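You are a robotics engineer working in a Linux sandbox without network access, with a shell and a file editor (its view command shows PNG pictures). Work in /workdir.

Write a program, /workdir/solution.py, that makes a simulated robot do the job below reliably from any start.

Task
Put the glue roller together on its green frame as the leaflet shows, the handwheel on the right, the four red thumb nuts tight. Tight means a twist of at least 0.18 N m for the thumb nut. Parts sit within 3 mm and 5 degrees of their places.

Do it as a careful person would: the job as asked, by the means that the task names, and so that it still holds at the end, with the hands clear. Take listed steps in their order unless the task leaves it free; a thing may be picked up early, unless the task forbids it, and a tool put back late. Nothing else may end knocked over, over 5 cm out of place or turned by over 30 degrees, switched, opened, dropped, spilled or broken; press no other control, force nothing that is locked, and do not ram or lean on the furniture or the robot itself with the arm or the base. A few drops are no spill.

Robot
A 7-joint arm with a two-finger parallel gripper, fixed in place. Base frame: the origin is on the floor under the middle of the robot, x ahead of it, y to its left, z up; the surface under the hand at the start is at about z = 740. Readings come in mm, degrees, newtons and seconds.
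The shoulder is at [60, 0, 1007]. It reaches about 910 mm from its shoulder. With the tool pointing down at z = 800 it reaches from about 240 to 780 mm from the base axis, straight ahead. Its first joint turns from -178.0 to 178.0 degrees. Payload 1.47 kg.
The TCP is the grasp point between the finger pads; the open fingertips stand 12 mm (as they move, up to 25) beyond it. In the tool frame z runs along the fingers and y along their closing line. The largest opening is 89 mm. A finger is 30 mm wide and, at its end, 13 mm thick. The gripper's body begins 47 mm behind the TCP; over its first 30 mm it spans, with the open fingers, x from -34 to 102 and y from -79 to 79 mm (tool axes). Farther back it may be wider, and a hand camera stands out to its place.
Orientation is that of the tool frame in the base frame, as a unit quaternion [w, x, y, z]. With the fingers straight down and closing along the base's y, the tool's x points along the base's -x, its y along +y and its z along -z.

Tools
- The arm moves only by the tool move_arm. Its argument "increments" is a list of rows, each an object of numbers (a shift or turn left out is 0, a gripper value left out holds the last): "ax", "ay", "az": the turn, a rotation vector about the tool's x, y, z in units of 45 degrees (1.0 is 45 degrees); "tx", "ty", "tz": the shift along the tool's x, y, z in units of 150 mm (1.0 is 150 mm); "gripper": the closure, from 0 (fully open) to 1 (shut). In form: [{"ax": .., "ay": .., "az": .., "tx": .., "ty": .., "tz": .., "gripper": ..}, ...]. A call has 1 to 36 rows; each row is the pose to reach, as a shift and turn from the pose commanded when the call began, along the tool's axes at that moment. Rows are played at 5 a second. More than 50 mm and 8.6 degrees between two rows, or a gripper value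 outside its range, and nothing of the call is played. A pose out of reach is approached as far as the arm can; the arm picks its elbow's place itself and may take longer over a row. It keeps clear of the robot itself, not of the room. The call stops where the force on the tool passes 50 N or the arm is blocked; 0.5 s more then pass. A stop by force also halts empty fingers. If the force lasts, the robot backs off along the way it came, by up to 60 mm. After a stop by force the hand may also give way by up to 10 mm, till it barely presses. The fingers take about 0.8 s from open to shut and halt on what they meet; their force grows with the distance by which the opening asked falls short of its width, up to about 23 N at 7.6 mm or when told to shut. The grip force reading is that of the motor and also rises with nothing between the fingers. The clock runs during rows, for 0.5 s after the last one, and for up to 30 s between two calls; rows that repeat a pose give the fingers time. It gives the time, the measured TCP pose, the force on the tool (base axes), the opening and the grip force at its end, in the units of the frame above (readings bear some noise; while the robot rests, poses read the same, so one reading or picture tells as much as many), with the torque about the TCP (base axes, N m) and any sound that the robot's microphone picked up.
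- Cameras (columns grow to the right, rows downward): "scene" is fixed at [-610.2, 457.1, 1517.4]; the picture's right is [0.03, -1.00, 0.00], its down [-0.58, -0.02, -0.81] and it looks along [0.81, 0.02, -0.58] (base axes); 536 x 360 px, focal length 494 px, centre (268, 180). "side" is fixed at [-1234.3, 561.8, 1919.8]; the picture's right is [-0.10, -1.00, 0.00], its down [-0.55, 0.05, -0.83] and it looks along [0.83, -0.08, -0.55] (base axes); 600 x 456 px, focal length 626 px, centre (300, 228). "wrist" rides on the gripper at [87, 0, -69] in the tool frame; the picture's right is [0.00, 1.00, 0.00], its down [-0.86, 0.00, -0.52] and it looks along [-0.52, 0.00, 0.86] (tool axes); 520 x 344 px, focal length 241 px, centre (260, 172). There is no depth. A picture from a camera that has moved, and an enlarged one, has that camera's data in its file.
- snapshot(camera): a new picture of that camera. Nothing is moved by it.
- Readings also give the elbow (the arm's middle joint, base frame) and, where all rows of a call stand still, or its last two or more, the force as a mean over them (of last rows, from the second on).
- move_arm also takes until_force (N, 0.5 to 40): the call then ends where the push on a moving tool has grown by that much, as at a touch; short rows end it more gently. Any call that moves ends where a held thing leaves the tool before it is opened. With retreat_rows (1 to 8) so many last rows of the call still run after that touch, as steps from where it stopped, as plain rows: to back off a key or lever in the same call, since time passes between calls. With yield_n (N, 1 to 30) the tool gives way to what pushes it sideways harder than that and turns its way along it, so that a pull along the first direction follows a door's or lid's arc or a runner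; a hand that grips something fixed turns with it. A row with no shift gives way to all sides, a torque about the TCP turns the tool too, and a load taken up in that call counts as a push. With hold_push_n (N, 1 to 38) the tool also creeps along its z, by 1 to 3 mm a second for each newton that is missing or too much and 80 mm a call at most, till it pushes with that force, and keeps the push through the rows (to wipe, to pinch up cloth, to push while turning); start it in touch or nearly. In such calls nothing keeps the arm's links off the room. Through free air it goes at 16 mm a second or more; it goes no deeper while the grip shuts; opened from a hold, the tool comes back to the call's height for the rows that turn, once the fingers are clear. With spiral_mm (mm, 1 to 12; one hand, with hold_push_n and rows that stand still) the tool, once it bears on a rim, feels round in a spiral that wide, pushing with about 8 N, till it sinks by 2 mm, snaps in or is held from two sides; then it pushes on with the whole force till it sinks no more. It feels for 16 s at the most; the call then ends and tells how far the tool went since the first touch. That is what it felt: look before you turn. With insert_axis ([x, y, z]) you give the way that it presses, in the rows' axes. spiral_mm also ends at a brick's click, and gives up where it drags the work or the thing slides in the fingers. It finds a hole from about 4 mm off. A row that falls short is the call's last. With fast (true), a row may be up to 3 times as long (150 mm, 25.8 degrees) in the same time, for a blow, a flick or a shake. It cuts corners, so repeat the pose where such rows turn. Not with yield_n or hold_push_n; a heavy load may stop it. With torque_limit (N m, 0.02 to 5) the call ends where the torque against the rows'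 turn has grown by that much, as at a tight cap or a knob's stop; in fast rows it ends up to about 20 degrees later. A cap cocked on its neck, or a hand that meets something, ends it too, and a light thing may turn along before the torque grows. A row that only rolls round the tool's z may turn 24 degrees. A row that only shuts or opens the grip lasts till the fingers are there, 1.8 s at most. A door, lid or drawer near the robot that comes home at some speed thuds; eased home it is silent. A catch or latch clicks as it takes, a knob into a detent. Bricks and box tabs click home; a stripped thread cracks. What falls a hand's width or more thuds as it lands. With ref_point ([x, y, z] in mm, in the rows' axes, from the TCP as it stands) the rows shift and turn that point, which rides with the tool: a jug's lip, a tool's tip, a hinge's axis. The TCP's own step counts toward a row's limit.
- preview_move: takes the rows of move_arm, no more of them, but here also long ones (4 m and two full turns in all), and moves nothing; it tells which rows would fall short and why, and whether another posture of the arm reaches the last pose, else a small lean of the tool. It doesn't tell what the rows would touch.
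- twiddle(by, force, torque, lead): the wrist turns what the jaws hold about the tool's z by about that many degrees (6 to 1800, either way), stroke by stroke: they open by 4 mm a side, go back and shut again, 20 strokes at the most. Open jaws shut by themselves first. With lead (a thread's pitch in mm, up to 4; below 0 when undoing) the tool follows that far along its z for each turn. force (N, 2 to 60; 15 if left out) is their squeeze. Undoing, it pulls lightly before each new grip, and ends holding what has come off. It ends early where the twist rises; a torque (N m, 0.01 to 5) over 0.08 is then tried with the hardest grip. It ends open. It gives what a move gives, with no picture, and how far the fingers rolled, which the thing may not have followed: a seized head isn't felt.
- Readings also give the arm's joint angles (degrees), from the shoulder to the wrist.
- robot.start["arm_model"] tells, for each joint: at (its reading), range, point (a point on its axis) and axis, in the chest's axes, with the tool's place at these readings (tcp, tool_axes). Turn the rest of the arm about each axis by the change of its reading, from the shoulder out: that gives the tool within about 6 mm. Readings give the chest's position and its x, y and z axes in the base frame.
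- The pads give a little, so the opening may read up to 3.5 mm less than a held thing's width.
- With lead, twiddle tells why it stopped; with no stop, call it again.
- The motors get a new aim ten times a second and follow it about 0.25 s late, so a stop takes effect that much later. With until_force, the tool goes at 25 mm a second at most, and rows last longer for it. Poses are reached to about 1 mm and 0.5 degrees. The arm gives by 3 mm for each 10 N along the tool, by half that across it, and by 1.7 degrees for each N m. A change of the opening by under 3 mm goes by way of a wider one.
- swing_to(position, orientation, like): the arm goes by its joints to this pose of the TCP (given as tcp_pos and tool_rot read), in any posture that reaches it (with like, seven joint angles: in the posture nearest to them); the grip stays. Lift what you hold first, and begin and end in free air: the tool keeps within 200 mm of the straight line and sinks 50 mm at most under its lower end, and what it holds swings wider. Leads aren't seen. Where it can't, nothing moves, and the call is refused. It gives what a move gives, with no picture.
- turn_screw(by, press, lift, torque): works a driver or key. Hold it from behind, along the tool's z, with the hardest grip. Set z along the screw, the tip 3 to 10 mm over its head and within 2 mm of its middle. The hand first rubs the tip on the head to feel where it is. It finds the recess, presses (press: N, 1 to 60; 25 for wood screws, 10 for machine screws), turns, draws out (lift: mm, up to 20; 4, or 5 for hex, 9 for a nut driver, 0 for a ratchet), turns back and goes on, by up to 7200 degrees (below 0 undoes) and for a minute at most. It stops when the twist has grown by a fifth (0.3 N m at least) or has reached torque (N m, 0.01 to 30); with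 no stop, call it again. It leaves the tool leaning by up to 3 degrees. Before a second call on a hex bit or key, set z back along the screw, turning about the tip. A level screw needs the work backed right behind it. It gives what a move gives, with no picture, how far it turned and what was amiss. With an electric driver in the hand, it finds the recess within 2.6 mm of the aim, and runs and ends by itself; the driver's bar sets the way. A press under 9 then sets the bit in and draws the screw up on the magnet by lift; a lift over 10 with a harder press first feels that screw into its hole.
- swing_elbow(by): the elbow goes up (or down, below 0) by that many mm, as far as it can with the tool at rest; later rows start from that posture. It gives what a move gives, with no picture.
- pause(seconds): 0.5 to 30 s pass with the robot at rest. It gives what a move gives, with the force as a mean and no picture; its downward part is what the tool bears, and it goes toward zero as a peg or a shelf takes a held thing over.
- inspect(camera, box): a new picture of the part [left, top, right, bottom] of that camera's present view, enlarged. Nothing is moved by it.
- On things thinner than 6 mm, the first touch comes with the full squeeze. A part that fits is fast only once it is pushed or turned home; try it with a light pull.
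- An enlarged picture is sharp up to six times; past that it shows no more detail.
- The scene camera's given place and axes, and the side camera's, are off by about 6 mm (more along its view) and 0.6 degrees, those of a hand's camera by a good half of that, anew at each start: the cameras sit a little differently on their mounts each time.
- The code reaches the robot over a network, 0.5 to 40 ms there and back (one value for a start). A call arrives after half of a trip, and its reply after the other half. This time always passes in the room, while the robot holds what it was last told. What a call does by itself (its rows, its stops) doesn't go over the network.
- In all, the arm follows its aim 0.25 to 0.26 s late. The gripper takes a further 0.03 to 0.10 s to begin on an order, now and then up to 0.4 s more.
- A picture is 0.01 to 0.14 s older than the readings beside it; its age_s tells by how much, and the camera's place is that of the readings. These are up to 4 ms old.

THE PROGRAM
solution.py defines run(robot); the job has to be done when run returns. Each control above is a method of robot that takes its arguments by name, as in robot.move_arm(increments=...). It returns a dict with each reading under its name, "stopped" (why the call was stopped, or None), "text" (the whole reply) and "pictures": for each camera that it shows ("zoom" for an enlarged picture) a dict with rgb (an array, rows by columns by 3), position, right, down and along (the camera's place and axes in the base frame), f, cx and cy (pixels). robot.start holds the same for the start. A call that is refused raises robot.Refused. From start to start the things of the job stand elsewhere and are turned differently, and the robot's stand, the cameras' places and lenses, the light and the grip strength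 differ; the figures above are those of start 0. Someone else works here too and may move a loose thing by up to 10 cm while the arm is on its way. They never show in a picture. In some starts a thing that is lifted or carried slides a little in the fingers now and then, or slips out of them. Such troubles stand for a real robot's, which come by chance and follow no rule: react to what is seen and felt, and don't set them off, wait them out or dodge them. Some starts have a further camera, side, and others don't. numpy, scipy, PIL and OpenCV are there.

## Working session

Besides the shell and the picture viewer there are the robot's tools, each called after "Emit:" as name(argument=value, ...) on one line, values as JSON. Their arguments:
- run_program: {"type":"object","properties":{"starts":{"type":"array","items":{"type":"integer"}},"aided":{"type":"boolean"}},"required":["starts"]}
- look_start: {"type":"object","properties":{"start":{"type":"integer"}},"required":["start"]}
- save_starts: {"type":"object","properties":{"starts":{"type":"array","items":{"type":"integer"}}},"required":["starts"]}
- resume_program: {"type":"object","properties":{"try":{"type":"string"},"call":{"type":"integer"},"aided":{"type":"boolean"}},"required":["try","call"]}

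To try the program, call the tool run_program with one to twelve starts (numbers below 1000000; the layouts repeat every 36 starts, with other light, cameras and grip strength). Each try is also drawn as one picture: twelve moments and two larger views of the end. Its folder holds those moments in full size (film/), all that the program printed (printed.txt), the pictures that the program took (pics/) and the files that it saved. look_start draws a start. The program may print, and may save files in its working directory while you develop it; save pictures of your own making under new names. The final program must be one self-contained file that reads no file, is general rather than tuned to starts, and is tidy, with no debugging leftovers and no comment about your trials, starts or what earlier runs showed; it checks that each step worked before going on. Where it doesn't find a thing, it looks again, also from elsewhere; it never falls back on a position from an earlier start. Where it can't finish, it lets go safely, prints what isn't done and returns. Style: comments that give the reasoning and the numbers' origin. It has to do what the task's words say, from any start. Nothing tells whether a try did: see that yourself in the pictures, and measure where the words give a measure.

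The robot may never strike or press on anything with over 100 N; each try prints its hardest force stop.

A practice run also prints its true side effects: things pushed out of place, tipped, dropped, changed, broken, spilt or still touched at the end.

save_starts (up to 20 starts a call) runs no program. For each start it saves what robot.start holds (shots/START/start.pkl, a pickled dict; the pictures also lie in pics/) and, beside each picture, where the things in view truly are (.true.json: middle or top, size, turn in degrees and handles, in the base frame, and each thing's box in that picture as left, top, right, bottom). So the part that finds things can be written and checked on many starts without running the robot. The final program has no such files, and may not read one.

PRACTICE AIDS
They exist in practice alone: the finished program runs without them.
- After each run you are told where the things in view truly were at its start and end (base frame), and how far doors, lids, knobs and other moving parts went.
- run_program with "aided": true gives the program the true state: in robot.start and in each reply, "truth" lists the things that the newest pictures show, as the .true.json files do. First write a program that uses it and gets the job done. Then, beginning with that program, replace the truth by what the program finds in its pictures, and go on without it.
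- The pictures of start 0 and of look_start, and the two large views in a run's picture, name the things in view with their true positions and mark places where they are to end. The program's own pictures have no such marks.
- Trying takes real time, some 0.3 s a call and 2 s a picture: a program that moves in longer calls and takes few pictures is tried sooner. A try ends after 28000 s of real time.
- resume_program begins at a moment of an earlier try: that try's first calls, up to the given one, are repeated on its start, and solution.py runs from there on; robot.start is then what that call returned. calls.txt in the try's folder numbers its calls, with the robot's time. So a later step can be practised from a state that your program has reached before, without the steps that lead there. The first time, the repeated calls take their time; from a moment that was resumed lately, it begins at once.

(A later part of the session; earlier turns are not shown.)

Emit:
run_program(starts=[107,98,84,74,96,53,63,112], aided=true)

```text
start 107: the program ran to its end; ended at 1810 s after 670 calls; force stops 0; side effects: none; picture: runs/023_start107/film.png
truly, at the start (base frame, mm): steel glue roller middle [29.0, 649.0, 778.0], turned -45.0 degrees; rubber roller middle [82.0, 718.0, 778.0], turned -45.0 degrees; glue trough middle [150.0, 759.0, 754.0], turned -41.0 degrees; feed table middle [643.0, 216.0, 755.0], turned 26.0 degrees; orange wiper bar middle [361.0, 601.0, 765.0], turned -45.0 degrees; brass bearing block middle [591.0, 518.0, 750.0], turned -91.0 degrees; white spacer block middle [489.0, 242.0, 777.0], turned -63.0 degrees; black bearing block middle [306.0, 337.0, 751.0], turned -92.0 degrees; bridge bar middle [583.0,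 350.0, 761.0], turned -45.0 degrees; brass bearing block middle [341.0, 549.0, 750.0], turned -128.0 degrees; white spacer block middle [378.0, 367.0, 777.0], turned -100.0 degrees; black bearing block middle [463.0, 567.0, 751.0], turned 86.0 degrees; bridge bar middle [619.0, 315.0, 761.0], turned -45.0 degrees; thumb nut middle [395.0, 425.0, 748.0], turned 180.0 degrees; thumb nut middle [484.0, 368.0, 748.0], turned 95.0 degrees; thumb nut middle [423.0, 501.0, 748.0], turned -158.0 degrees
truly, at the end (base frame, mm): steel glue roller middle [284.0, 507.0, 789.0], turned -45.0 degrees; rubber roller middle [82.0, 718.0, 778.0], turned -45.0 degrees; glue trough middle [275.0, 517.0, 766.0], turned -45.0 degrees; feed table middle [219.0, 460.0, 816.0], turned 135.0 degrees; orange wiper bar middle [337.0, 577.0, 747.0], turned -45.0 degrees; brass bearing block middle [216.0, 576.0, 780.0], turned 135.0 degrees; white spacer block middle [489.0, 242.0, 777.0], turned -63.0 degrees; black bearing block middle [306.0, 337.0, 751.0], turned -92.0 degrees; bridge bar middle [583.0, 350.0, 761.0], turned -45.0 degrees; brass bearing block middle [336.0, 456.0, 780.0], turned 135.0 degrees; white spacer block middle [378.0, 367.0, 777.0], turned -100.0 degrees; black bearing block middle [463.0, 567.0, 751.0], turned 86.0 degrees; bridge bar middle [619.0, 315.0, 761.0], turned -45.0 degrees; thumb nut middle [484.0, 368.0, 748.0], turned 95.0 degrees; thumb nut middle [423.0, 501.0, 748.0], turned -158.0 degrees; thumb nut middle [536.0, 477.0, 748.0], turned 132.0 degrees
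brass bearing block: the brass bearing block slipped out of the fingers
feed table: the feed table slipped out of the fingers
orange wiper bar: the orange wiper bar slipped out of the fingers
orange wiper bar: there is no room to take hold of the orange wiper bar and seat it
orange wiper bar: there is no room to take hold of the orange wiper bar and seat it
orange wiper bar: there is no room to take hold of the orange wiper bar and seat it
orange wiper bar: there is no room to take hold of the orange wiper bar and seat it
orange wiper bar: there is no room to take hold of the orange wiper bar and seat it
orange wiper bar: there is no room to take hold of the orange wiper bar and seat it
orange wiper bar: there is no room to take hold of the orange wiper bar and seat it
orange wiper bar: there is no room to take hold of the orange wiper bar and seat it
orange wiper bar: there is no room to take hold of the orange wiper bar and seat it
orange wiper bar: there is no room to take hold of the orange wiper bar and seat it
orange wiper bar: there is no room to take hold of the orange wiper bar and seat it
Stopped: the orange wiper bar could not be fitted. Not done: orange wiper bar, white spacer block, white spacer block, rubber roller, black bearing block, black bearing block, bridge bar, bridge bar, thumb nut, thumb nut, thumb nut, thumb nut
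{'aside': 127, 'swings': 10, 'back': 88} 7729 {'move_arm': (457, 1778), 'snapshot': (2, 6), 'inspect': (201, 300), 'swing_elbow': (10, 8)}

start 98: the program ran to its end; ended at 2699 s after 1024 calls; force stops 0; side effects: none; picture: runs/023_start98/film.png
truly, at the start (base frame, mm): steel glue roller middle [135.0, 613.0, 778.0], turned -45.0 degrees; rubber roller middle [188.0, 683.0, 778.0], turned -45.0 degrees; glue trough middle [532.0, 616.0, 754.0], turned -79.0 degrees; feed table middle [629.0, 124.0, 767.0], turned 48.0 degrees; orange wiper bar middle [467.0, 566.0, 765.0], turned -45.0 degrees; brass bearing block middle [678.0, 496.0, 750.0], turned -93.0 degrees; white spacer block middle [515.0, 232.0, 777.0], turned 24.0 degrees; black bearing block middle [437.0, 315.0, 751.0], turned -99.0 degrees; bridge bar middle [689.0, 315.0, 761.0], turned -45.0 degrees; brass bearing block middle [538.0, 289.0, 750.0], turned 127.0 degrees; white spacer block middle [490.0, 473.0, 777.0], turned 63.0 degrees; black bearing block middle [621.0, 427.0, 751.0], turned -48.0 degrees; bridge bar middle [721.0, 283.0, 761.0], turned -45.0 degrees; thumb nut middle [535.0, 443.0, 748.0], turned -143.0 degrees; thumb nut middle [545.0, 374.0, 748.0], turned 77.0 degrees; thumb nut middle [599.0, 465.0, 748.0], turned -59.0 degrees
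truly, at the end (base frame, mm): 
brass bearing block: the brass bearing block slipped out of the fingers
glue trough: the glue trough sticks 5 mm above its seat
glue trough: the glue trough slipped out of the fingers
glue trough: the glue trough sticks 2 mm above its seat
orange wiper bar: the orange wiper bar slipped out of the fingers
white spacer block: the white spacer block sticks 36 mm above its seat
white spacer block: the white spacer block slipped out of the fingers
white spacer block: there is no room to take hold of the white spacer block and seat it
white spacer block: there is no room to take hold of the white spacer block and seat it
white spacer block: there is no room to take hold of the white spacer block and seat it
white spacer block: there is no room to take hold of the white spacer block and seat it
white spacer block: there is no room to take hold of the white spacer block and seat it
white spacer block: there is no room to take hold of the white spacer block and seat it
white spacer block: there is no room to take hold of the white spacer block and seat it
white spacer block: there is no room to take hold of the white spacer block and seat it
white spacer block: there is no room to take hold of the white spacer block and seat it
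white spacer block: there is no room to take hold of the white spacer block and seat it
white spacer block: there is no room to take hold of the white spacer block and seat it
white spacer block: there is no room to take hold of the white spacer block and seat it
Stopped: the white spacer block could not be fitted. Not done: white spacer block, rubber roller, black bearing block, black bearing block, bridge bar, bridge bar, thumb nut, thumb nut, thumb nut, thumb nut
{'aside': 121, 'swings': 12, 'back': 75} 4705 {'move_arm': (753, 2378), 'snapshot': (2, 9), 'inspect': (257, 200), 'swing_elbow': (12, 9)}

start 84: the program ran to its end; ended at 1183 s after 550 calls; force stops 0; side effects: gr low0 on the floor; picture: runs/023_start84/film.png
truly, at the start (base frame, mm): steel glue roller middle [-6.0, 613.0, 778.0], turned -45.0 degrees; rubber roller middle [47.0, 683.0, 778.0], turned -45.0 degrees; glue trough middle [136.0, 696.0, 754.0], turned -45.0 degrees; feed table middle [585.0, 202.0, 759.0], turned -133.0 degrees; orange wiper bar middle [325.0, 566.0, 765.0], turned -45.0 degrees; brass bearing block middle [116.0, 402.0, 750.0], turned -154.0 degrees; white spacer block middle [309.0, 334.0, 777.0], turned 82.0 degrees; black bearing block middle [562.0, 454.0, 751.0], turned -119.0 degrees; bridge bar middle [548.0, 315.0, 761.0], turned -45.0 degrees; brass bearing block middle [442.0, 602.0, 750.0], turned -127.0 degrees; white spacer block middle [711.0, 265.0, 777.0], turned 102.0 degrees; black bearing block middle [467.0, 440.0, 751.0], turned 159.0 degrees; bridge bar middle [583.0, 279.0, 761.0], turned -45.0 degrees; thumb nut middle [397.0, 314.0, 748.0], turned 131.0 degrees; thumb nut middle [411.0, 374.0, 748.0], turned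 -45.0 degrees; thumb nut middle [414.0, 477.0, 748.0], turned 92.0 degrees
truly, at the end (base frame, mm): steel glue roller middle [-6.0, 613.0, 778.0], turned -45.0 degrees; rubber roller middle [47.0, 683.0, 778.0], turned -45.0 degrees; glue trough middle [136.0, 696.0, 754.0], turned -45.0 degrees; feed table middle [585.0, 202.0, 759.0], turned -133.0 degrees; orange wiper bar middle [325.0, 566.0, 765.0], turned -45.0 degrees; brass bearing block middle [361.0, -209.0, 10.0], turned -77.0 degrees; white spacer block middle [309.0, 334.0, 777.0], turned 82.0 degrees; black bearing block middle [562.0, 454.0, 751.0], turned -119.0 degrees; bridge bar middle [548.0, 315.0, 761.0], turned -45.0 degrees; brass bearing block middle [442.0, 602.0, 750.0], turned -127.0 degrees; white spacer block middle [711.0, 265.0, 777.0], turned 102.0 degrees; black bearing block middle [467.0, 440.0, 751.0], turned 159.0 degrees; bridge bar middle [583.0, 279.0, 761.0], turned -45.0 degrees; thumb nut middle [397.0, 314.0, 748.0], turned 131.0 degrees; thumb nut middle [411.0, 374.0, 748.0], turned -45.0 degrees; thumb nut middle [414.0, 477.0, 748.0], turned 92.0 degrees
brass bearing block: the brass bearing block slipped out of the fingers
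brass bearing block: the brass bearing block sticks 38 mm above its seat
brass bearing block: the brass bearing block sticks 39 mm above its seat
brass bearing block: the brass bearing block sticks 38 mm above its seat
brass bearing block: the brass bearing block sticks 38 mm above its seat
brass bearing block: the brass bearing block sticks 38 mm above its seat
brass bearing block: the arm was stopped: stopped in row 1: the held thing left the tool; the commanded pose is now the measured one
brass bearing block: the fingers met something on the way to the brass bearing block
brass bearing block: the fingers met something on the way to the brass bearing block
brass bearing block: the fingers met something on the way to the brass bearing block
brass bearing block: the fingers met something on the way to the brass bearing block
brass bearing block: the fingers met something on the way to the brass bearing block
Stopped: the brass bearing block could not be fitted. Not done: brass bearing block, brass bearing block, glue trough, steel glue roller, feed table, orange wiper bar, white spacer block, white spacer block, rubber roller, black bearing block, black bearing block, bridge bar, bridge bar, thumb nut, thumb nut, thumb nut, thumb nut
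{'aside': 137, 'swings': 10, 'back': 102} 2222 {'move_arm': (409, 1603), 'snapshot': (2, 8), 'inspect': (129, 122), 'swing_elbow': (10, 11)}

start 74: the program ran to its end; ended at 4364 s after 1602 calls; force stops 0; side effects: none; picture: runs/023_start74/film.png
truly, at the start (base frame, mm): steel glue roller middle [529.0, 388.0, 778.0], turned -90.0 degrees; rubber roller middle [616.0, 400.0, 778.0], turned -90.0 degrees; glue trough middle [699.0, 324.0, 754.0], turned -88.0 degrees; feed table middle [712.0, -345.0, 750.0], turned -17.0 degrees; orange wiper bar middle [730.0, 120.0, 765.0], turned -90.0 degrees; brass bearing block middle [703.0, -108.0, 750.0], turned 106.0 degrees; white spacer block middle [690.0, -24.0, 777.0], turned 19.0 degrees; black bearing block middle [580.0, -84.0, 751.0], turned -171.0 degrees; bridge bar middle [710.0, -215.0, 761.0], turned -90.0 degrees; brass bearing block middle [480.0, 125.0, 750.0], turned 94.0 degrees; white spacer block middle [466.0, -345.0, 777.0], turned -113.0 degrees; black bearing block middle [691.0, 101.0, 751.0], turned -144.0 degrees; bridge bar middle [710.0, -265.0, 761.0], turned -90.0 degrees; thumb nut middle [566.0, -35.0, 748.0], turned -91.0 degrees; thumb nut middle [607.0, -148.0, 748.0], turned 109.0 degrees; thumb nut middle [847.0, 101.0, 748.0], turned -161.0 degrees
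truly, at the end (base frame, mm): steel glue roller middle [610.0, 110.0, 789.0], turned -90.0 degrees; rubber roller middle [610.0, 120.0, 863.0], turned -90.0 degrees; glue trough middle [609.0, 119.0, 766.0], turned 90.0 degrees; feed table middle [530.0, 120.0, 816.0], turned 90.0 degrees; orange wiper bar middle [638.0, 120.0, 803.0], turned -90.0 degrees; brass bearing block middle [610.0, 35.0, 780.0], turned 90.0 degrees; white spacer block middle [610.0, 35.0, 827.0], turned 90.0 degrees; black bearing block middle [610.0, 205.0, 874.0], turned -90.0 degrees; bridge bar middle [610.0, 204.0, 889.0], turned -90.0 degrees; brass bearing block middle [610.0, 205.0, 780.0], turned 90.0 degrees; white spacer block middle [610.0, 205.0, 827.0], turned -90.0 degrees; black bearing block middle [610.0, 35.0, 874.0], turned -90.0 degrees; bridge bar middle [609.0, 35.0, 889.0], turned -90.0 degrees; thumb nut middle [643.0, 35.0, 902.0], turned -68.0 degrees; thumb nut middle [577.0, 205.0, 902.0], turned 52.0 degrees; thumb nut middle [577.0, 35.0, 902.0], turned 155.0 degrees
brass bearing block: the brass bearing block slipped out of the fingers
brass bearing block: the arm was stopped: stopped in row 12: the held thing left the tool; the commanded pose is now the measured one
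glue trough: the glue trough slipped out of the fingers
glue trough: the arm was stopped: stopped in row 6: the held thing left the tool; the commanded pose is now the measured one
glue trough: the thumb nut is no longer where it was seen
feed table: the arm was stopped: stopped in row 9: the held thing left the tool; the commanded pose is now the measured one
feed table: the feed table slipped out of the fingers
rubber roller: the rubber roller slipped out of the fingers
black bearing block: the black bearing block slipped out of the fingers
black bearing block: the thumb nut is no longer where it was seen
bridge bar: the bridge bar slipped out of the fingers
thumb nut: the thumb nut slipped out of the fingers
thumb nut: the arm was stopped: stopped in row 13: the held thing left the tool; the commanded pose is now the measured one
thumb nut: the arm was stopped: stopped in row 14: the held thing left the tool; the commanded pose is now the measured one
The glue roller is together; the thumb nuts bore 0.30, 0.30, 0.30, 0.30 N m.
{'aside': 152, 'swings': 12, 'back': 31} 5661 {'move_arm': (1189, 3066), 'snapshot': (2, 8), 'inspect': (383, 349), 'swing_elbow': (12, 13), 'twiddle': (16, 740)}

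start 96: the program ran to its end; ended at 1920 s after 887 calls; force stops 0; side effects: none; picture: runs/023_start96/film.png
truly, at the start (base frame, mm): steel glue roller middle [29.0, 507.0, 778.0], turned -45.0 degrees; rubber roller middle [82.0, 577.0, 778.0], turned -45.0 degrees; glue trough middle [163.0, 641.0, 754.0], turned -46.0 degrees; feed table middle [575.0, 12.0, 760.0], turned 149.0 degrees; orange wiper bar middle [361.0, 460.0, 765.0], turned -45.0 degrees; brass bearing block middle [467.0, 296.0, 750.0], turned -8.0 degrees; white spacer block middle [719.0, 126.0, 777.0], turned 15.0 degrees; black bearing block middle [501.0, -28.0, 751.0], turned -94.0 degrees; bridge bar middle [583.0, 208.0, 761.0], turned -45.0 degrees; brass bearing block middle [386.0, 539.0, 750.0], turned -173.0 degrees; white spacer block middle [374.0, 197.0, 777.0], turned -23.0 degrees; black bearing block middle [571.0, 294.0, 751.0], turned 125.0 degrees; bridge bar middle [619.0, 173.0, 761.0], turned -45.0 degrees; thumb nut middle [429.0, 357.0, 748.0], turned -146.0 degrees; thumb nut middle [433.0, 102.0, 748.0], turned 137.0 degrees; thumb nut middle [514.0, 408.0, 748.0], turned -63.0 degrees
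truly, at the end (base frame, mm): steel glue roller middle [284.0, 367.0, 789.0], turned -45.0 degrees; rubber roller middle [277.0, 375.0, 863.0], turned -45.0 degrees; glue trough middle [277.0, 375.0, 766.0], turned -45.0 degrees; feed table middle [220.0, 319.0, 816.0], turned -45.0 degrees; orange wiper bar middle [295.0, 395.0, 803.0], turned 135.0 degrees; brass bearing block middle [336.0, 315.0, 780.0], turned -45.0 degrees; white spacer block middle [336.0, 314.0, 827.0], turned 135.0 degrees; black bearing block middle [216.0, 435.0, 875.0], turned -45.0 degrees; bridge bar middle [583.0, 208.0, 761.0], turned -45.0 degrees; brass bearing block middle [216.0, 435.0, 780.0], turned -45.0 degrees; white spacer block middle [216.0, 435.0, 827.0], turned -45.0 degrees; black bearing block middle [468.0, 245.0, 757.0], turned 135.0 degrees; bridge bar middle [619.0, 173.0, 761.0], turned -45.0 degrees; thumb nut middle [429.0, 357.0, 748.0], turned -146.0 degrees; thumb nut middle [433.0, 102.0, 748.0], turned 137.0 degrees; thumb nut middle [514.0, 408.0, 748.0], turned -63.0 degrees
brass bearing block: the arm was stopped: stopped in row 8: the held thing left the tool; the commanded pose is now the measured one
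glue trough: there is no room to take hold of the glue trough and seat it
feed table: the feed table slipped out of the fingers
orange wiper bar: the orange wiper bar slipped out of the fingers
orange wiper bar: the orange wiper bar slipped out of the fingers
white spacer block: the white spacer block slipped out of the fingers
black bearing block: the black bearing block slipped out of the fingers
black bearing block: the arm fell short of a pose
black bearing block: the arm fell short of a pose
black bearing block: the arm fell short of a pose
black bearing block: the arm fell short of a pose
black bearing block: the arm fell short of a pose
black bearing block: the arm fell short of a pose
black bearing block: the arm fell short of a pose
black bearing block: the arm fell short of a pose
black bearing block: the arm fell short of a pose
black bearing block: the arm fell short of a pose
black bearing block: the arm fell short of a pose
black bearing block: the arm fell short of a pose
Stopped: the black bearing block could not be fitted. Not done: black bearing block, bridge bar, bridge bar, thumb nut, thumb nut, thumb nut, thumb nut
Could not take the hand clear: the arm fell short of a pose
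{'aside': 158, 'swings': 18, 'back': 114} 2870 {'move_arm': (638, 1868), 'snapshot': (2, 10), 'inspect': (229, 202), 'swing_elbow': (18, 22)}

start 53: the program ran to its end; ended at 2861 s after 1162 calls; force stops 0; side effects: none; picture: runs/023_start53/film.png
truly, at the start (base frame, mm): steel glue roller middle [-6.0, 613.0, 778.0], turned -45.0 degrees; rubber roller middle [47.0, 683.0, 778.0], turned -45.0 degrees; glue trough middle [136.0, 701.0, 754.0], turned -44.0 degrees; feed table middle [673.0, 247.0, 750.0], turned -164.0 degrees; orange wiper bar middle [325.0, 566.0, 765.0], turned -45.0 degrees; brass bearing block middle [315.0, 269.0, 750.0], turned 177.0 degrees; white spacer block middle [371.0, 186.0, 777.0], turned 171.0 degrees; black bearing block middle [562.0, 492.0, 751.0], turned -53.0 degrees; bridge bar middle [548.0, 315.0, 761.0], turned -45.0 degrees; brass bearing block middle [645.0, 117.0, 750.0], turned 39.0 degrees; white spacer block middle [296.0, 365.0, 777.0], turned 144.0 degrees; black bearing block middle [491.0, 361.0, 751.0], turned 12.0 degrees; bridge bar middle [583.0, 279.0, 761.0], turned -45.0 degrees; thumb nut middle [441.0, 397.0, 748.0], turned 36.0 degrees; thumb nut middle [402.0, 261.0, 748.0], turned 120.0 degrees; thumb nut middle [424.0, 495.0, 748.0], turned -170.0 degrees
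truly, at the end (base frame, mm): steel glue roller middle [249.0, 473.0, 789.0], turned -45.0 degrees; rubber roller middle [-15.0, 623.0, 778.0], turned -45.0 degrees; glue trough middle [241.0, 481.0, 766.0], turned 135.0 degrees; feed table middle [184.0, 425.0, 816.0], turned -45.0 degrees; orange wiper bar middle [261.0, 501.0, 803.0], turned -45.0 degrees; brass bearing block middle [181.0, 541.0, 780.0], turned 135.0 degrees; white spacer block middle [180.0, 541.0, 827.0], turned 135.0 degrees; black bearing block middle [562.0, 492.0, 751.0], turned -53.0 degrees; bridge bar middle [548.0, 315.0, 761.0], turned -45.0 degrees; brass bearing block middle [300.0, 421.0, 780.0], turned -44.0 degrees; white spacer block middle [193.0, 108.0, 56.0], turned 34.0 degrees; black bearing block middle [491.0, 361.0, 751.0], turned 12.0 degrees; bridge bar middle [583.0, 279.0, 761.0], turned -45.0 degrees; thumb nut middle [402.0, 261.0, 748.0], turned 120.0 degrees; thumb nut middle [424.0, 495.0, 748.0], turned -170.0 degrees; thumb nut middle [456.0, 307.0, 748.0], turned 67.0 degrees
glue trough: the glue trough has slid in the fingers too far to be seated
glue trough: the glue trough has slid in the fingers too far to be seated
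orange wiper bar: the orange wiper bar slipped out of the fingers
white spacer block: the white spacer block slipped out of the fingers
white spacer block: the white spacer block is no longer where it was seen
white spacer block: the white spacer block is no longer where it was seen
Stopped: no white spacer block is to be seen. Not done: white spacer block, rubber roller, black bearing block, black bearing block, bridge bar, bridge bar, thumb nut, thumb nut, thumb nut, thumb nut
{'aside': 185, 'swings': 30, 'back': 102} 5405 {'move_arm': (743, 2725), 'snapshot': (2, 5), 'inspect': (387, 383), 'swing_elbow': (30, 32)}

start 63: the program ran to its end; ended at 1704 s after 636 calls; force stops 0; side effects: none; picture: runs/023_start63/film.png
truly, at the start (base frame, mm): steel glue roller middle [29.0, 578.0, 778.0], turned -45.0 degrees; rubber roller middle [82.0, 648.0, 778.0], turned -45.0 degrees; glue trough middle [164.0, 673.0, 754.0], turned -43.0 degrees; feed table middle [651.0, 369.0, 750.0], turned 159.0 degrees; orange wiper bar middle [361.0, 530.0, 765.0], turned -45.0 degrees; brass bearing block middle [469.0, 416.0, 750.0], turned -145.0 degrees; white spacer block middle [362.0, 195.0, 777.0], turned 74.0 degrees; black bearing block middle [161.0, 377.0, 751.0], turned 50.0 degrees; bridge bar middle [583.0, 279.0, 761.0], turned -45.0 degrees; brass bearing block middle [393.0, 328.0, 750.0], turned -158.0 degrees; white spacer block middle [700.0, 197.0, 777.0], turned -108.0 degrees; black bearing block middle [424.0, 265.0, 751.0], turned 10.0 degrees; bridge bar middle [619.0, 244.0, 761.0], turned -45.0 degrees; thumb nut middle [447.0, 345.0, 748.0], turned 52.0 degrees; thumb nut middle [478.0, 300.0, 748.0], turned 144.0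 degrees; thumb nut middle [454.0, 592.0, 748.0], turned -1.0 degrees
truly, at the end (base frame, mm): steel glue roller middle [284.0, 437.0, 789.0], turned -45.0 degrees; rubber roller middle [82.0, 648.0, 778.0], turned -45.0 degrees; glue trough middle [275.0, 446.0, 766.0], turned -45.0 degrees; feed table middle [220.0, 389.0, 816.0], turned -45.0 degrees; orange wiper bar middle [331.0, 515.0, 748.0], turned -47.0 degrees; brass bearing block middle [336.0, 385.0, 780.0], turned 135.0 degrees; white spacer block middle [343.0, 222.0, 777.0], turned 102.0 degrees; black bearing block middle [161.0, 377.0, 751.0], turned 50.0 degrees; bridge bar middle [583.0, 279.0, 761.0], turned -45.0 degrees; brass bearing block middle [216.0, 505.0, 780.0], turned -45.0 degrees; white spacer block middle [700.0, 197.0, 777.0], turned -108.0 degrees; black bearing block middle [424.0, 265.0, 751.0], turned 10.0 degrees; bridge bar middle [619.0, 244.0, 761.0], turned -45.0 degrees; thumb nut middle [447.0, 345.0, 748.0], turned 52.0 degrees; thumb nut middle [478.0, 300.0, 748.0], turned 144.0 degrees; thumb nut middle [454.0, 592.0, 748.0], turned -1.0 degrees
brass bearing block: the fingers closed to 0 mm on the brass bearing block, not 20
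glue trough: the glue trough slipped out of the fingers
glue trough: the white spacer block is no longer where it was seen
orange wiper bar: the orange wiper bar slipped out of the fingers
orange wiper bar: there is no room to take hold of the orange wiper bar and seat it
orange wiper bar: there is no room to take hold of the orange wiper bar and seat it
orange wiper bar: there is no room to take hold of the orange wiper bar and seat it
orange wiper bar: there is no room to take hold of the orange wiper bar and seat it
orange wiper bar: there is no room to take hold of the orange wiper bar and seat it
orange wiper bar: there is no room to take hold of the orange wiper bar and seat it
orange wiper bar: there is no room to take hold of the orange wiper bar and seat it
orange wiper bar: there is no room to take hold of the orange wiper bar and seat it
orange wiper bar: there is no room to take hold of the orange wiper bar and seat it
orange wiper bar: there is no room to take hold of the orange wiper bar and seat it
orange wiper bar: there is no room to take hold of the orange wiper bar and seat it
Stopped: the orange wiper bar could not be fitted. Not done: orange wiper bar, white spacer block, white spacer block, rubber roller, black bearing block, black bearing block, bridge bar, bridge bar, thumb nut, thumb nut, thumb nut, thumb nut
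{'aside': 137, 'swings': 15, 'back': 107} 8463 {'move_arm': (411, 1934), 'snapshot': (2, 5), 'inspect': (208, 201), 'swing_elbow': (15, 17)}

start 112: the program ran to its end; ended at 2054 s after 826 calls; force stops 0; side effects: none; picture: runs/023_start112/film.png
truly, at the start (base frame, mm): steel glue roller middle [135.0, 543.0, 778.0], turned -45.0 degrees; rubber roller middle [188.0, 612.0, 778.0], turned -45.0 degrees; glue trough middle [278.0, 648.0, 754.0], turned -53.0 degrees; feed table middle [598.0, 78.0, 766.0], turned 30.0 degrees; orange wiper bar middle [467.0, 495.0, 765.0], turned -45.0 degrees; brass bearing block middle [216.0, 387.0, 750.0], turned 102.0 degrees; white spacer block middle [686.0, -16.0, 777.0], turned -168.0 degrees; black bearing block middle [486.0, 416.0, 751.0], turned 88.0 degrees; bridge bar middle [689.0, 244.0, 761.0], turned -45.0 degrees; brass bearing block middle [523.0, 127.0, 750.0], turned -8.0 degrees; white spacer block middle [647.0, 299.0, 777.0], turned 23.0 degrees; black bearing block middle [494.0, 218.0, 751.0], turned 94.0 degrees; bridge bar middle [725.0, 208.0, 761.0], turned -45.0 degrees; thumb nut middle [468.0, 274.0, 748.0], turned 48.0 degrees; thumb nut middle [523.0, 312.0, 748.0], turned 49.0 degrees; thumb nut middle [553.0, 405.0, 748.0], turned 153.0 degrees
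truly, at the end (base frame, mm): steel glue roller middle [391.0, 402.0, 789.0], turned -45.0 degrees; rubber roller middle [382.0, 409.0, 863.0], turned -45.0 degrees; glue trough middle [383.0, 410.0, 766.0], turned -45.0 degrees; feed table middle [325.0, 353.0, 816.0], turned 135.0 degrees; orange wiper bar middle [402.0, 431.0, 803.0], turned -45.0 degrees; brass bearing block middle [322.0, 470.0, 780.0], turned 135.0 degrees; white spacer block middle [442.0, 350.0, 827.0], turned -45.0 degrees; black bearing block middle [531.0, 419.0, 751.0], turned 72.0 degrees; bridge bar middle [689.0, 244.0, 761.0], turned -45.0 degrees; brass bearing block middle [442.0, 350.0, 780.0], turned -45.0 degrees; white spacer block middle [322.0, 471.0, 827.0], turned -45.0 degrees; black bearing block middle [322.0, 470.0, 875.0], turned 135.0 degrees; bridge bar middle [725.0, 208.0, 761.0], turned -45.0 degrees; thumb nut middle [468.0, 274.0, 748.0], turned 48.0 degrees; thumb nut middle [523.0, 312.0, 748.0], turned 49.0 degrees; thumb nut middle [560.0, 405.0, 748.0], turned 149.0 degrees
glue trough: the glue trough slipped out of the fingers
steel glue roller: the steel glue roller slipped out of the fingers
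black bearing block: the black bearing block slipped out of the fingers
black bearing block: there is no room to take hold of the black bearing block and seat it
black bearing block: there is no room to take hold of the black bearing block and seat it
black bearing block: there is no room to take hold of the black bearing block and seat it
black bearing block: there is no room to take hold of the black bearing block and seat it
black bearing block: there is no room to take hold of the black bearing block and seat it
black bearing block: there is no room to take hold of the black bearing block and seat it
black bearing block: there is no room to take hold of the black bearing block and seat it
black bearing block: there is no room to take hold of the black bearing block and seat it
black bearing block: there is no room to take hold of the black bearing block and seat it
black bearing block: there is no room to take hold of the black bearing block and seat it
black bearing block: there is no room to take hold of the black bearing block and seat it
black bearing block: there is no room to take hold of the black bearing block and seat it
Stopped: the black bearing block could not be fitted. Not done: black bearing block, bridge bar, bridge bar, thumb nut, thumb nut, thumb nut, thumb nut
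{'aside': 116, 'swings': 24, 'back': 72} 3797 {'move_arm': (563, 2012), 'snapshot': (2, 4), 'inspect': (237, 206), 'swing_elbow': (24, 17)}
```

```bash
cd /workdir
for s in 107 63 112 98; do echo "--- $s"; dev/L 023_start$s 150 | grep -A7 "^DROP \(orange\|black\|white\)" | grep -v "^last\|^SOUND" | head -9; done
```

```text
--- 107
DROP orange wiper bar top [7.3, 94.1, 199.8, -3.7, 7.3, -179.6]
PRINT orange wiper bar: the orange wiper bar slipped out of the fingers
suspects [(856, [0.3, 102.6, 10.4]), (837, [0.1, 102.5, 10.1])]
examined orange wiper bar [-0.0, -2.0, 33.7, -176.0, -0.0, 0.1] 0.97 3 [0.3, 69.7, 2.8, -76.3, -0.2, -0.1] 2
FIND ['orange wiper bar'] -> [('orange wiper bar', [0.3, 69.7, 3.0, -76.3, -0.2, -0.1])]
PRINT orange wiper bar: there is no room to take hold of the orange wiper bar and seat it
examined orange wiper bar [0.5, -5.2, 2.7, -103.5, 0.2, 0.1] 0.96 3 [0.1, 102.7, 10.7, 0.1, 141.2, -111.3] 2
FIND ['orange wiper bar'] -> [('orange wiper bar', [0.1, 102.7, 11.0, 0.1, 141.2, -111.3])]
--- 63
DROP orange wiper bar lift [1.2, 122.4, 94.3, 3.7, 3.7, -179.8]
PRINT orange wiper bar: the orange wiper bar slipped out of the fingers
examined orange wiper bar [0.0, -5.6, 3.5, -103.8, -0.4, -0.3] 0.97 3 [-9.5, 104.4, 11.5, -1.8, -140.6, 110.2] 2
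FIND ['orange wiper bar'] -> [('orange wiper bar', [-9.5, 104.4, 11.5, -1.8, -140.6, 110.2])]
PRINT orange wiper bar: there is no room to take hold of the orange wiper bar and seat it
examined orange wiper bar [-0.2, 27.1, -5.2, 0.4, 110.6, -141.6] 0.94 3 [-10.6, 71.6, 2.8, -76.0, 1.5, -1.2] 2
FIND ['orange wiper bar'] -> [('orange wiper bar', [-10.6, 71.6, 3.2, -76.0, 1.5, -1.2])]
PRINT orange wiper bar: there is no room to take hold of the orange wiper bar and seat it
--- 112
DROP black top [69.3, 74.8, 208.8, 1.3, 7.3, 132.6]
PRINT black: the black slipped out of the fingers
examined black [0.2, -0.3, -0.9, 0.3, 0.5, -179.9] 0.93 3 [99.3, 111.7, -0.8, -0.1, 0.3, -62.7] 0
FIND ['black'] -> [('black', [99.3, 111.7, 0.2, -0.1, 0.3, -62.7])]
examined black [0.1, -0.3, -0.0, -0.0, -0.0, 0.3] 0.84 2 [214.7, -56.9, -0.0, -0.0, -0.0, 138.9] 0
plan black seat 6.49 8 20
--- 98
DROP orange wiper bar lift [-2.1, 120.8, 93.3, 3.2, -1.4, 179.9]
PRINT orange wiper bar: the orange wiper bar slipped out of the fingers
examined orange wiper bar [4.4, -2.1, -8.0, 0.0, -0.0, -179.9] 0.99 3 [-13.9, 79.0, -0.0, 0.0, 0.0, 4.6] 0
FIND ['orange wiper bar'] -> [('orange wiper bar', [-13.9, 79.0, -0.0, 0.0, 0.0, 4.6])]
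plan orange wiper bar seat 7.36 8 6
in hand False 0.87 [0.0, 0.4, -0.0, 0.0, 0.0, -0.0] 0.96 [0.0, 0.5, -0.1, 0.2, 0.8, -0.1]
fall 0.0
--
DROP white spacer block mid [122.9, 13.3, 199.4, 4.3, -0.1, -29.8]
```

```bash
cd /workdir && dev/L 023_start84 140 | grep -v "^last\|^SOUND\|^fall" | sed -n 1,34p
```

```text
calibrated 0.82 1 [-0.0, 1.7, 4.5, -0.3, -0.2, -0.2]
calibrated 0.8 1 [-0.4, 1.8, 4.6, -0.3, -0.1, -0.3]
found 22 lacks [] [-0.4, 1.8, 4.6, -0.3, -0.1, -0.3]
== brass 71.5
examined brass [-0.2, -0.0, -0.0, -0.0, 0.0, -0.0] 0.87 2 [-33.0, -143.3, -0.0, -0.0, -0.0, 71.5] 0
plan brass seat 15.94 5 20
DROP brass lift [-31.7, -142.7, 86.2, -0.3, -2.8, 71.6]
PRINT brass: the brass slipped out of the fingers
examined brass [-0.6, -0.1, 0.0, -0.0, -0.0, -0.2] 0.95 3 [-31.9, -143.6, 0.0, -0.0, -0.0, 68.6] 0
FIND ['brass'] -> [('brass', [-31.9, -143.6, 0.0, -0.0, -0.0, 68.6])]
plan brass seat 15.93 5 20
in hand False 0.87 [0.7, 0.0, 0.1, -0.0, -0.0, 0.0] 0.87 [-0.2, 0.1, 1.2, -0.0, -0.2, 0.0]
down [0.3, 0.6, 115.5, -0.1, -0.1, 0.1] [-1.27 -0.71 -1.3 ]
down [0.4, 0.7, 106.8, 0.2, -0.0, -0.0] [-0.85 0. -1.1 ]
down [0.3, 0.9, 63.0, 0.2, -0.0, -0.0] [ 0.14 1.7 -0.4 ]
down [0.1, 0.8, 38.1, 0.0, 0.0, -0.0] [1.88 0.61 2.42]
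down [0.2, 0.9, 38.1, 0.0, 0.0, -0.0] [-0.99 2.26 1.1 ]
down [0.3, 0.9, 38.1, 0.0, 0.0, -0.0] [-0.49 -0.21 -0.7 ]
down [0.3, 0.9, 38.1, 0.0, 0.0, -0.0] [0.64 0.07 0. ]
PRINT brass: the brass sticks 38 mm above its seat
in hand False 0.81 [-0.2, 0.1, 0.0, 0.0, 0.0, -0.0] 0.83 [-1.3, 0.1, 1.3, 0.0, -0.3, 0.1]
examined brass [-0.1, -0.3, 0.0, -0.0, -0.0, 0.2] 0.94 2 [56.7, 228.4, 0.1, -0.0, -0.0, 98.0] 0
examined brass [-0.6, -2.3, -0.0, -0.0, 0.0, -0.2] 0.96 2 [275.4, -90.3, -0.0, -0.0, 0.0, -0.2] 0
plan brass seat 14.87 8 20
in hand False 0.88 [0.8, -0.1, 0.1, 0.0, -0.0, -0.0] 0.88 [0.3, -0.0, 0.7, 0.1, -0.1, -0.0]
down [-0.4, 0.5, 38.7, -0.0, 0.1, -0.0] [-0.57 -0.42 -0.1 ]
down [0.0, 0.4, 38.7, -0.2, 0.1, -0.0] [-0.42 2.12 -0.1 ]
down [-0.2, 0.4, 38.7, -0.2, 0.1, -0.0] [ 1.34 -0.21 1.5 ]
down [0.3, 0.4, 38.7, -0.2, 0.1, -0.0] [-0.85 1.56 -0.2 ]
down [0.0, 0.4, 38.7, -0.2, 0.1, -0.0] [-0.71 2.55 -0.3 ]
down [0.2, 0.4, 38.7, -0.2, 0.1, -0.0] [-0.42 1.84 0.9 ]
down [0.2, 0.4, 38.7, -0.2, 0.1, -0.0] [ 0.21 -0.07 1.5 ]
PRINT brass: the brass sticks 39 mm above its seat
in hand True 0.45 [-0.1, -0.3, 0.0, -0.0, -0.0, -0.0] 0.84 [-0.9, -0.4, 4.3, 0.0, -0.3, 0.0]
```

```bash
cd /workdir && dev/L 023_start84 170 | grep -v "^last\|^SOUND\|^down" | tail -32 | head -22; grep -h -A1 "^fall" runs/023*/log.txt | grep -v "^--\|^home" | grep "^fall" | sort | uniq -c | sort -k3 -n | awk '{printf "%s ",$3}'
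```

```text
in hand False 0.87 [0.1, 0.1, 0.1, 0.0, 0.0, 0.0] 0.87 [-0.7, 0.2, 1.1, 0.1, -0.2, -0.0]
examined brass [-1.0, -0.0, 0.0, 0.0, -0.0, 0.0] 0.88 2 [275.0, -88.0, 0.0, 0.0, -0.0, 0.0] 0
plan brass seat 14.87 8 20
in hand False 0.88 [0.8, -0.1, 0.2, 0.0, 0.0, 0.0] 0.87 [0.0, -0.0, 1.1, 0.1, -0.2, -0.1]
fall 35.96
PRINT brass: the brass sticks 38 mm above its seat
GO FAILED row 1: the held thing left the tool from [372. 221.89 971.27] ((225.03), ([-0.07, 0.09, -0. ])) to [371.85 221.79 856.05] ((225.03), ([-0.02, 0.06, -0. ])) post
PRINT brass: row 1: the held thing left the tool
suspects []
suspects []
suspects []
FIND ['brass'] -> []
plan brass aside 25.74 8 34
STOP stopped in row 9: the arm was blocked (hand on something outside) gap 49.9 [438.7 598.1 837.8]
PRINT brass: the fingers met something on the way to the brass
examined brass [-0.2, -0.0, 0.0, -0.0, -0.0, -0.0] 0.95 2 [56.8, 228.2, 0.1, -0.0, -0.0, 97.9] 0
plan brass aside 33.65 8 34
STOP stopped in row 9: the arm was blocked (hand on something outside) gap 50.2 [437.2 598.7 840.3]
PRINT brass: the fingers met something on the way to the brass
examined brass [0.3, 0.2, -0.0, -0.0, -0.0, 0.0] 0.94 2 [56.6, 228.4, 0.1, 0.0, -0.1, 98.0] 0
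plan brass aside 41.69 8 34
STOP stopped in row 9: the arm was blocked (hand on something outside) gap 50.1 [436.8 600.8 839.3]
0.0 20.51 27.9 28.67 29.61 32.13 33.51 35.01 35.11 35.16 35.38 35.4 35.62 35.77 35.95 35.96 36.01 36.07 36.22 36.57 37.07 
```

```bash
cd /workdir && dev/L 023_start96 330 | grep -v "^last\|^SOUND\|^down" | grep -A14 "^DROP black" | cut -c1-330; echo; dev/L 023_start96 200 | grep -B6 -A6 "no room" | grep -v "^last\|^down"
```

```text
DROP black lift [265.8, 148.1, 85.5, -1.0, 9.9, 170.1]
PRINT black: the black slipped out of the fingers
examined black [-0.1, 9.7, 16.8, -0.2, 127.2, -127.2] 0.96 3 [261.8, 140.5, 17.0, -90.0, -2.6, 2.5] 1
FIND ['black'] -> [('black', [261.8, 140.5, 17.1, -90.0, -2.6, 2.5])]
examined black [-0.0, -0.4, -0.0, 0.0, -0.0, -0.4] 0.89 2 [444.4, -125.7, 0.3, -0.0, -0.0, 131.2] 0
plan black seat 6.92 8 20
in hand False 0.99 [0.1, 0.0, 0.1, -0.0, -0.1, -0.0] 0.99 [-0.4, 0.0, 0.8, -0.1, -0.2, -0.1]
fall 0.0
seat [-0.1, 0.1, -0.8, -0.1, 0.3, -0.1] 0.99 2
== black 1799.9
plan black aside 3.14 8 20
in hand False 0.8 [0.7, 0.3, 0.1, 0.0, -0.1, -0.0] 0.87 [-1.3, -0.0, 2.3, -0.3, 0.7, -0.0]
examined black [-0.3, 0.0, 0.0, 0.0, -0.0, 0.0] 0.95 2 [227.7, 33.0, 16.9, -90.0, 0.0, 0.0] 1
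plan black aside 11.83 8 20
GO FAILED the arm fell short of a pose from [468. 257.45 889.7 ] ((269.96), ([ -0.03, -12.77, 0. ])) to [482.58 259.72 859.36] ((224.98), ([ -0.06, -39.98, -0. ])) posture Posture(stretch=(0.92), twist=(-10.78), behind=(-253.93), bend=(116.96)) at [482.1 255.1 862.6] ((228.96), ([ -0.06, -37. , 0. ])) [175.4, -78.0, -90.9, 69.4,

examined glue trough [-0.5, -0.6, -0.0, -0.0, 0.0, -0.0] 0.85 2 [-268.0, 108.7, -0.2, -0.1, 0.0, 179.0] 0
plan glue trough aside 5.42 8 2
DROP glue trough lift [-266.9, 106.5, 81.9, -3.8, 7.0, 178.9]
in hand False 0.22 [0.0, 0.0, -0.0, -0.0, -0.0, 0.0] 0.39 [-7.2, -0.0, 1.7, -0.0, 25.8, -0.0]
examined glue trough [44.0, -150.6, 23.3, -10.1, 100.7, 107.6] 0.6 3 [336.5, 133.4, 23.3, 84.4, -38.0, -83.0] 2
PRINT glue trough: there is no room to take hold of the glue trough and seat it
suspects []
examined glue trough [-0.2, -0.5, -1.2, -0.5, 0.0, -0.0] 0.91 3 [-266.9, 95.3, -1.5, 0.1, 0.7, -179.0] 0
FIND ['glue trough'] -> [('glue trough', [-266.9, 95.3, 0.0, 0.1, 0.7, -179.0])]
plan glue trough seat 13.46 3.5 58
in hand False 0.71 [0.0, -0.2, 0.0, 0.0, -0.0, -0.0] 0.7 [0.3, -0.2, -0.0, 0.0, -0.1, 0.0]
```

```bash
cd /workdir && dev/L 023_start98 150 | grep -v "^last\|^SOUND" | awk '/== glue/,/== steel/' | cut -c1-130; dev/L 023_start98 150 | grep -v "^last\|^SOUND" | awk '/== white/,/no room/' | tail -24| cut -c1-130
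```

```text
== glue trough 539.5
examined glue trough [-0.0, -0.8, 0.0, -0.0, 0.0, 0.0] 0.88 2 [11.1, 202.0, -0.1, 0.0, 0.0, 145.6] 0
plan glue trough aside 7.94 8 2
in hand True 0.65 [-0.2, -0.7, 0.0, 0.0, -0.0, -0.0] 0.8 [-1.1, -0.6, -0.0, 0.1, 0.4, -0.2]
examined glue trough [2.1, -2.5, -0.0, 0.0, -0.0, 0.9] 0.87 2 [530.5, -61.9, -0.0, 0.0, 0.0, 90.9] 0
plan glue trough seat 5.82 8 58
in hand False 0.59 [0.0, 0.3, 0.0, -0.0, -0.0, 0.0] 0.68 [-1.6, 0.3, 1.2, -0.0, 2.1, 0.3]
fall 0.0
down [0.2, 0.2, 7.0, -0.1, -0.0, 0.2] [-2.62 0.07 -1.2 ]
down [0.2, 0.2, 5.5, -0.1, 0.6, 0.1] [-1.63 0.21 -1.2 ]
down [0.2, 0.1, 5.2, 0.2, 0.7, 0.1] [-1.7 -3.39 0.4 ]
down [0.2, 0.2, 5.6, 0.1, 0.4, 0.1] [-3.32 -0.64 -1.3 ]
down [0.2, 0.1, 5.5, 0.1, 0.4, 0.1] [-1.13 -2.69 0.1 ]
down [0.2, 0.2, 5.5, 0.1, 0.4, 0.1] [-2.19 -0.21 -1.3 ]
down [0.5, -0.1, 4.5, 0.1, 0.5, -0.1] [-1.7 -0.42 -1.4 ]
PRINT glue trough: the glue trough sticks 5 mm above its seat
in hand True 0.49 [-0.2, -0.0, -0.0, 0.0, 0.0, 0.0] 0.8 [-1.7, 0.4, 1.9, 0.3, 1.8, 0.1]
examined glue trough [1.9, -0.5, 0.0, -0.0, -0.0, -0.2] 0.8 2 [528.5, -62.1, 0.0, -0.0, -0.0, 89.8] 0
plan glue trough seat 5.81 8 58
DROP glue trough lift [525.7, -62.2, 84.5, 2.4, 5.1, 89.6]
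PRINT glue trough: the glue trough slipped out of the fingers
examined glue trough [0.4, 0.5, -1.0, 1.2, -0.1, -0.1] 0.89 3 [526.5, -61.3, -1.2, 1.0, 0.9, 89.0] 0
FIND ['glue trough'] -> [('glue trough', [526.5, -61.3, 0.6, 1.0, 0.9, 89.0])]
plan glue trough seat 5.89 8 58
in hand False 0.51 [0.0, 0.1, 0.0, -0.0, -0.0, 0.0] 0.61 [-1.6, 0.4, 1.0, -0.1, 2.4, 0.1]
fall 0.0
down [0.0, -0.3, 7.7, 0.2, 0.1, -0.1] [-0.28 -3.54 0.3 ]
down [0.1, 0.4, 7.3, 0.2, 0.4, -0.2] [ 0.71 -0.28 0.4 ]
down [0.9, 0.1, 2.1, 0.2, 0.6, 0.1] [-0.28 -2.97 1.8 ]
down [0.5, 0.1, 2.1, 0.3, 0.5, 0.1] [-0.85 -2.12 1. ]
down [0.5, 0.2, 1.9, 0.1, 0.6, 0.1] [-0.64 -0.78 0.1 ]
down [0.3, 0.8, 1.6, 0.2, 0.6, 0.1] [-1.2 -0.21 0.1 ]
down [0.4, 0.6, 1.6, 0.1, 0.6, 0.1] [0.42 0.85 1. ]
PRINT glue trough: the glue trough sticks 2 mm above its seat
in hand False 0.66 [0.3, 0.2, 0.1, -0.0, -0.1, -0.0] 0.73 [-1.2, 0.4, 2.5, 0.1, 1.6, -0.1]
examined glue trough [0.1, -4.9, -0.0, -0.0, 0.0, -0.3] 0.83 2 [532.9, -63.9, -0.0, -0.0, 0.0, 89.7] 0
plan glue trough seat 5.81 8 58
in hand False 0.63 [0.2, -0.1, -0.0, 0.0, -0.0, -0.0] 0.67 [8.1, 0.1, -2.9, -0.0, -23.6, 0.1]
fall 0.0
down [0.7, -0.0, 0.8, 0.1, 0.3, 0.1] [-0.92 -3.32 -0.5 ]
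seat [-0.3, -0.3, -0.5, 0.1, -0.5, 0.4] 0.94 2
== steel glue roller 1053.0
down [-1.0, 0.2, 92.5, 0.4, 0.1, -0.2] [ 0.57 -0.14 1.1 ]
down [-0.7, 0.1, 92.7, 0.4, 0.1, -0.2] [0.14 0.71 1.1 ]
down [-1.3, -1.3, 92.2, 0.6, 0.2, -0.1] [0.14 0.57 0.6 ]
down [-1.1, -0.7, 92.2, 0.6, 0.2, -0.1] [-0.42 0. 0.9 ]
down [-0.7, -0.6, 50.6, 0.1, -0.2, 0.0] [ 0.14 0.28 -4. ]
down [-1.0, -0.1, 35.8, 0.2, 0.1, -0.1] [ 0.43 2.83 -0.4 ]
PRINT white spacer block: the white spacer block sticks 36 mm above its seat
in hand True 0.45 [-0.1, -0.0, -0.0, -0.0, 0.0, 0.0] 0.99 [-7.3, 0.0, -1.2, 0.0, 17.1, -0.0]
examined white spacer block [0.1, 25.0, -1.1, 0.3, -0.1, -0.0] 0.91 2 [288.6, 17.6, -1.1, 0.3, -0.1, -30.0] 0
plan white spacer block seat 2.69 8 20
DROP white spacer block mid [122.9, 13.3, 199.4, 4.3, -0.1, -29.8]
PRINT white spacer block: the white spacer block slipped out of the fingers
suspects [(672, [183.5, 141.0, 9.7]), (672, [183.5, 141.0, 9.7]), (124, [-186.3, 14.7, 74.1]), (114, [-193.4, -1.4, 74.1]), (87, [
examined white spacer block [-0.1, 0.6, -0.1, 0.0, -0.0, 0.0] 0.95 3 [182.9, 141.1, 9.6, 68.6, -69.7, 68.5] 1
FIND ['white spacer block'] -> [('white spacer block', [182.9, 141.1, 9.7, 68.6, -69.7, 68.5])]
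examined white spacer block [-0.0, 0.3, 73.0, -179.9, -1.0, -0.1] 0.93 3 [270.0, -82.0, 73.0, -148.3, -101.8, -0.0] 0
plan white spacer block seat 3.2 8 20
in hand False 0.67 [0.3, 0.2, 0.0, 0.0, -0.0, -0.0] 0.78 [1.0, 0.2, 0.8, 0.2, -0.2, 0.0]
fall 0.0
down [-0.1, 0.2, -61.9, -0.2, -0.2, 0.1] [-0.35 -1.2 0.6 ]
down [-0.1, 0.3, -0.9, -0.1, -0.0, 0.1] [-0.28 -0.28 0.8 ]
seat [0.2, 0.0, 0.2, 0.0, 0.1, -0.2] 0.97 2
== white spacer block 1753.1
PRINT white spacer block: there is no room to take hold of the white spacer block and seat it
```

```bash
cd /workdir && dev/L 023_start53 150 | grep -v "^last\|^SOUND" | awk '/== glue/,/== steel/' | cut -c1-130 | head -24; dev/L 023_start53 150 | grep -A3 "^DROP white"; dev/L 023_start63 150 | head -12 | tail -8
```

```text
== glue trough 264.5
examined glue trough [-0.2, 1.7, -3.0, 4.3, 0.5, -0.2] 0.84 3 [-229.0, 79.1, -3.2, 0.9, -6.7, -178.7] 0
plan glue trough aside 7.07 8 2
in hand True 0.49 [-0.1, -0.1, 0.0, -0.0, 0.0, 0.0] 0.65 [-0.2, 0.0, 3.1, 0.1, 0.2, 0.0]
examined glue trough [-0.1, 3.0, -0.0, -0.0, 0.0, -0.1] 0.85 2 [227.9, 167.0, -0.0, -0.0, 0.0, -0.1] 0
plan glue trough seat 6.7 8 58
in hand True 0.43 [-0.1, 0.1, -0.0, 0.0, 0.0, 0.0] 0.61 [6.5, -0.1, 7.3, 0.0, -29.5, 0.1]
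fall 28.67
PRINT glue trough: the glue trough has slid in the fingers too far to be seated
in hand False 0.21 [0.1, -0.0, 0.0, 0.0, -0.0, -0.0] 0.47 [-5.4, 0.1, 5.5, -0.0, 25.8, -0.0]
examined glue trough [2.6, 0.5, -0.0, 0.0, 0.0, -0.3] 0.9 2 [225.4, 163.5, -0.0, -0.0, 0.0, 179.7] 0
plan glue trough seat 6.69 8 58
in hand True 0.48 [-0.2, 0.0, -0.1, 0.0, 0.1, 0.0] 0.63 [3.0, -0.0, -1.2, 0.0, -8.9, -0.0]
fall 20.51
PRINT glue trough: the glue trough has slid in the fingers too far to be seated
in hand True 0.32 [-0.1, -0.3, -0.0, 0.0, -0.0, 0.0] 0.69 [-4.7, 0.3, 1.7, -0.0, 13.8, 0.0]
examined glue trough [-0.9, 2.1, 0.0, -0.0, 0.0, -0.3] 0.87 2 [227.1, 166.1, 0.0, -0.0, 0.0, -0.3] 0
plan glue trough seat 6.7 8 58
in hand False 0.61 [-0.4, 0.0, -0.1, 0.0, 0.1, -0.0] 0.56 [1.7, -0.2, 0.3, -0.0, -9.7, 0.0]
fall 0.0
down [-1.0, 0.2, 6.3, -0.2, -0.1, -0.1] [-0.21 -0.78 -2.1 ]
down [1.0, 0.0, 4.9, -0.0, -0.3, -0.2] [-0.99 -0.14 0.5 ]
down [-0.5, -0.4, 2.1, 0.1, -0.7, 0.1] [-0.49 -0.35 0.5 ]
down [-0.3, 0.1, 1.7, 0.0, -0.4, 0.1] [-0.35 0.21 -0.1 ]
DROP white spacer block lift [127.5, -50.5, 84.1, 6.1, -9.2, -171.5]
SOUND heard: thud
PRINT white spacer block: the white spacer block slipped out of the fingers
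suspects [(83, [-200.5, -6.9, -13.2]), (79, [-202.0, -9.2, -8.4]), (39, [-193.4, -74.1, -0.1]), (22, [-195.7, -96.9, -2.7]), (0, [-204.7, -32.7, 9.4])
examined brass [0.5, 0.4, -0.0, 0.0, -0.0, -0.0] 0.89 2 [157.0, 115.6, -0.0, -0.0, -0.0, 79.8] 0
plan brass seat 15.28 8 20
last look [-0.1, 0.3, -0.0, -0.0, -0.0, 0.0] 0.94
PRINT brass: the fingers closed to 0 mm on the brass, not 20
examined brass [-11.0, -38.6, 6.7, -10.6, 124.4, -116.0] 0.59 3 [193.0, 97.9, 6.7, -71.3, 71.8, -64.7] 1
examined brass [0.2, 0.0, -0.0, 0.0, -0.0, -0.4] 0.91 2 [165.8, 0.1, -0.0, -0.0, -0.0, 67.1] 0
plan brass seat 15.72 8 20
last look [0.0, -0.4, -0.0, -0.0, 0.0, -0.0] 0.96
```

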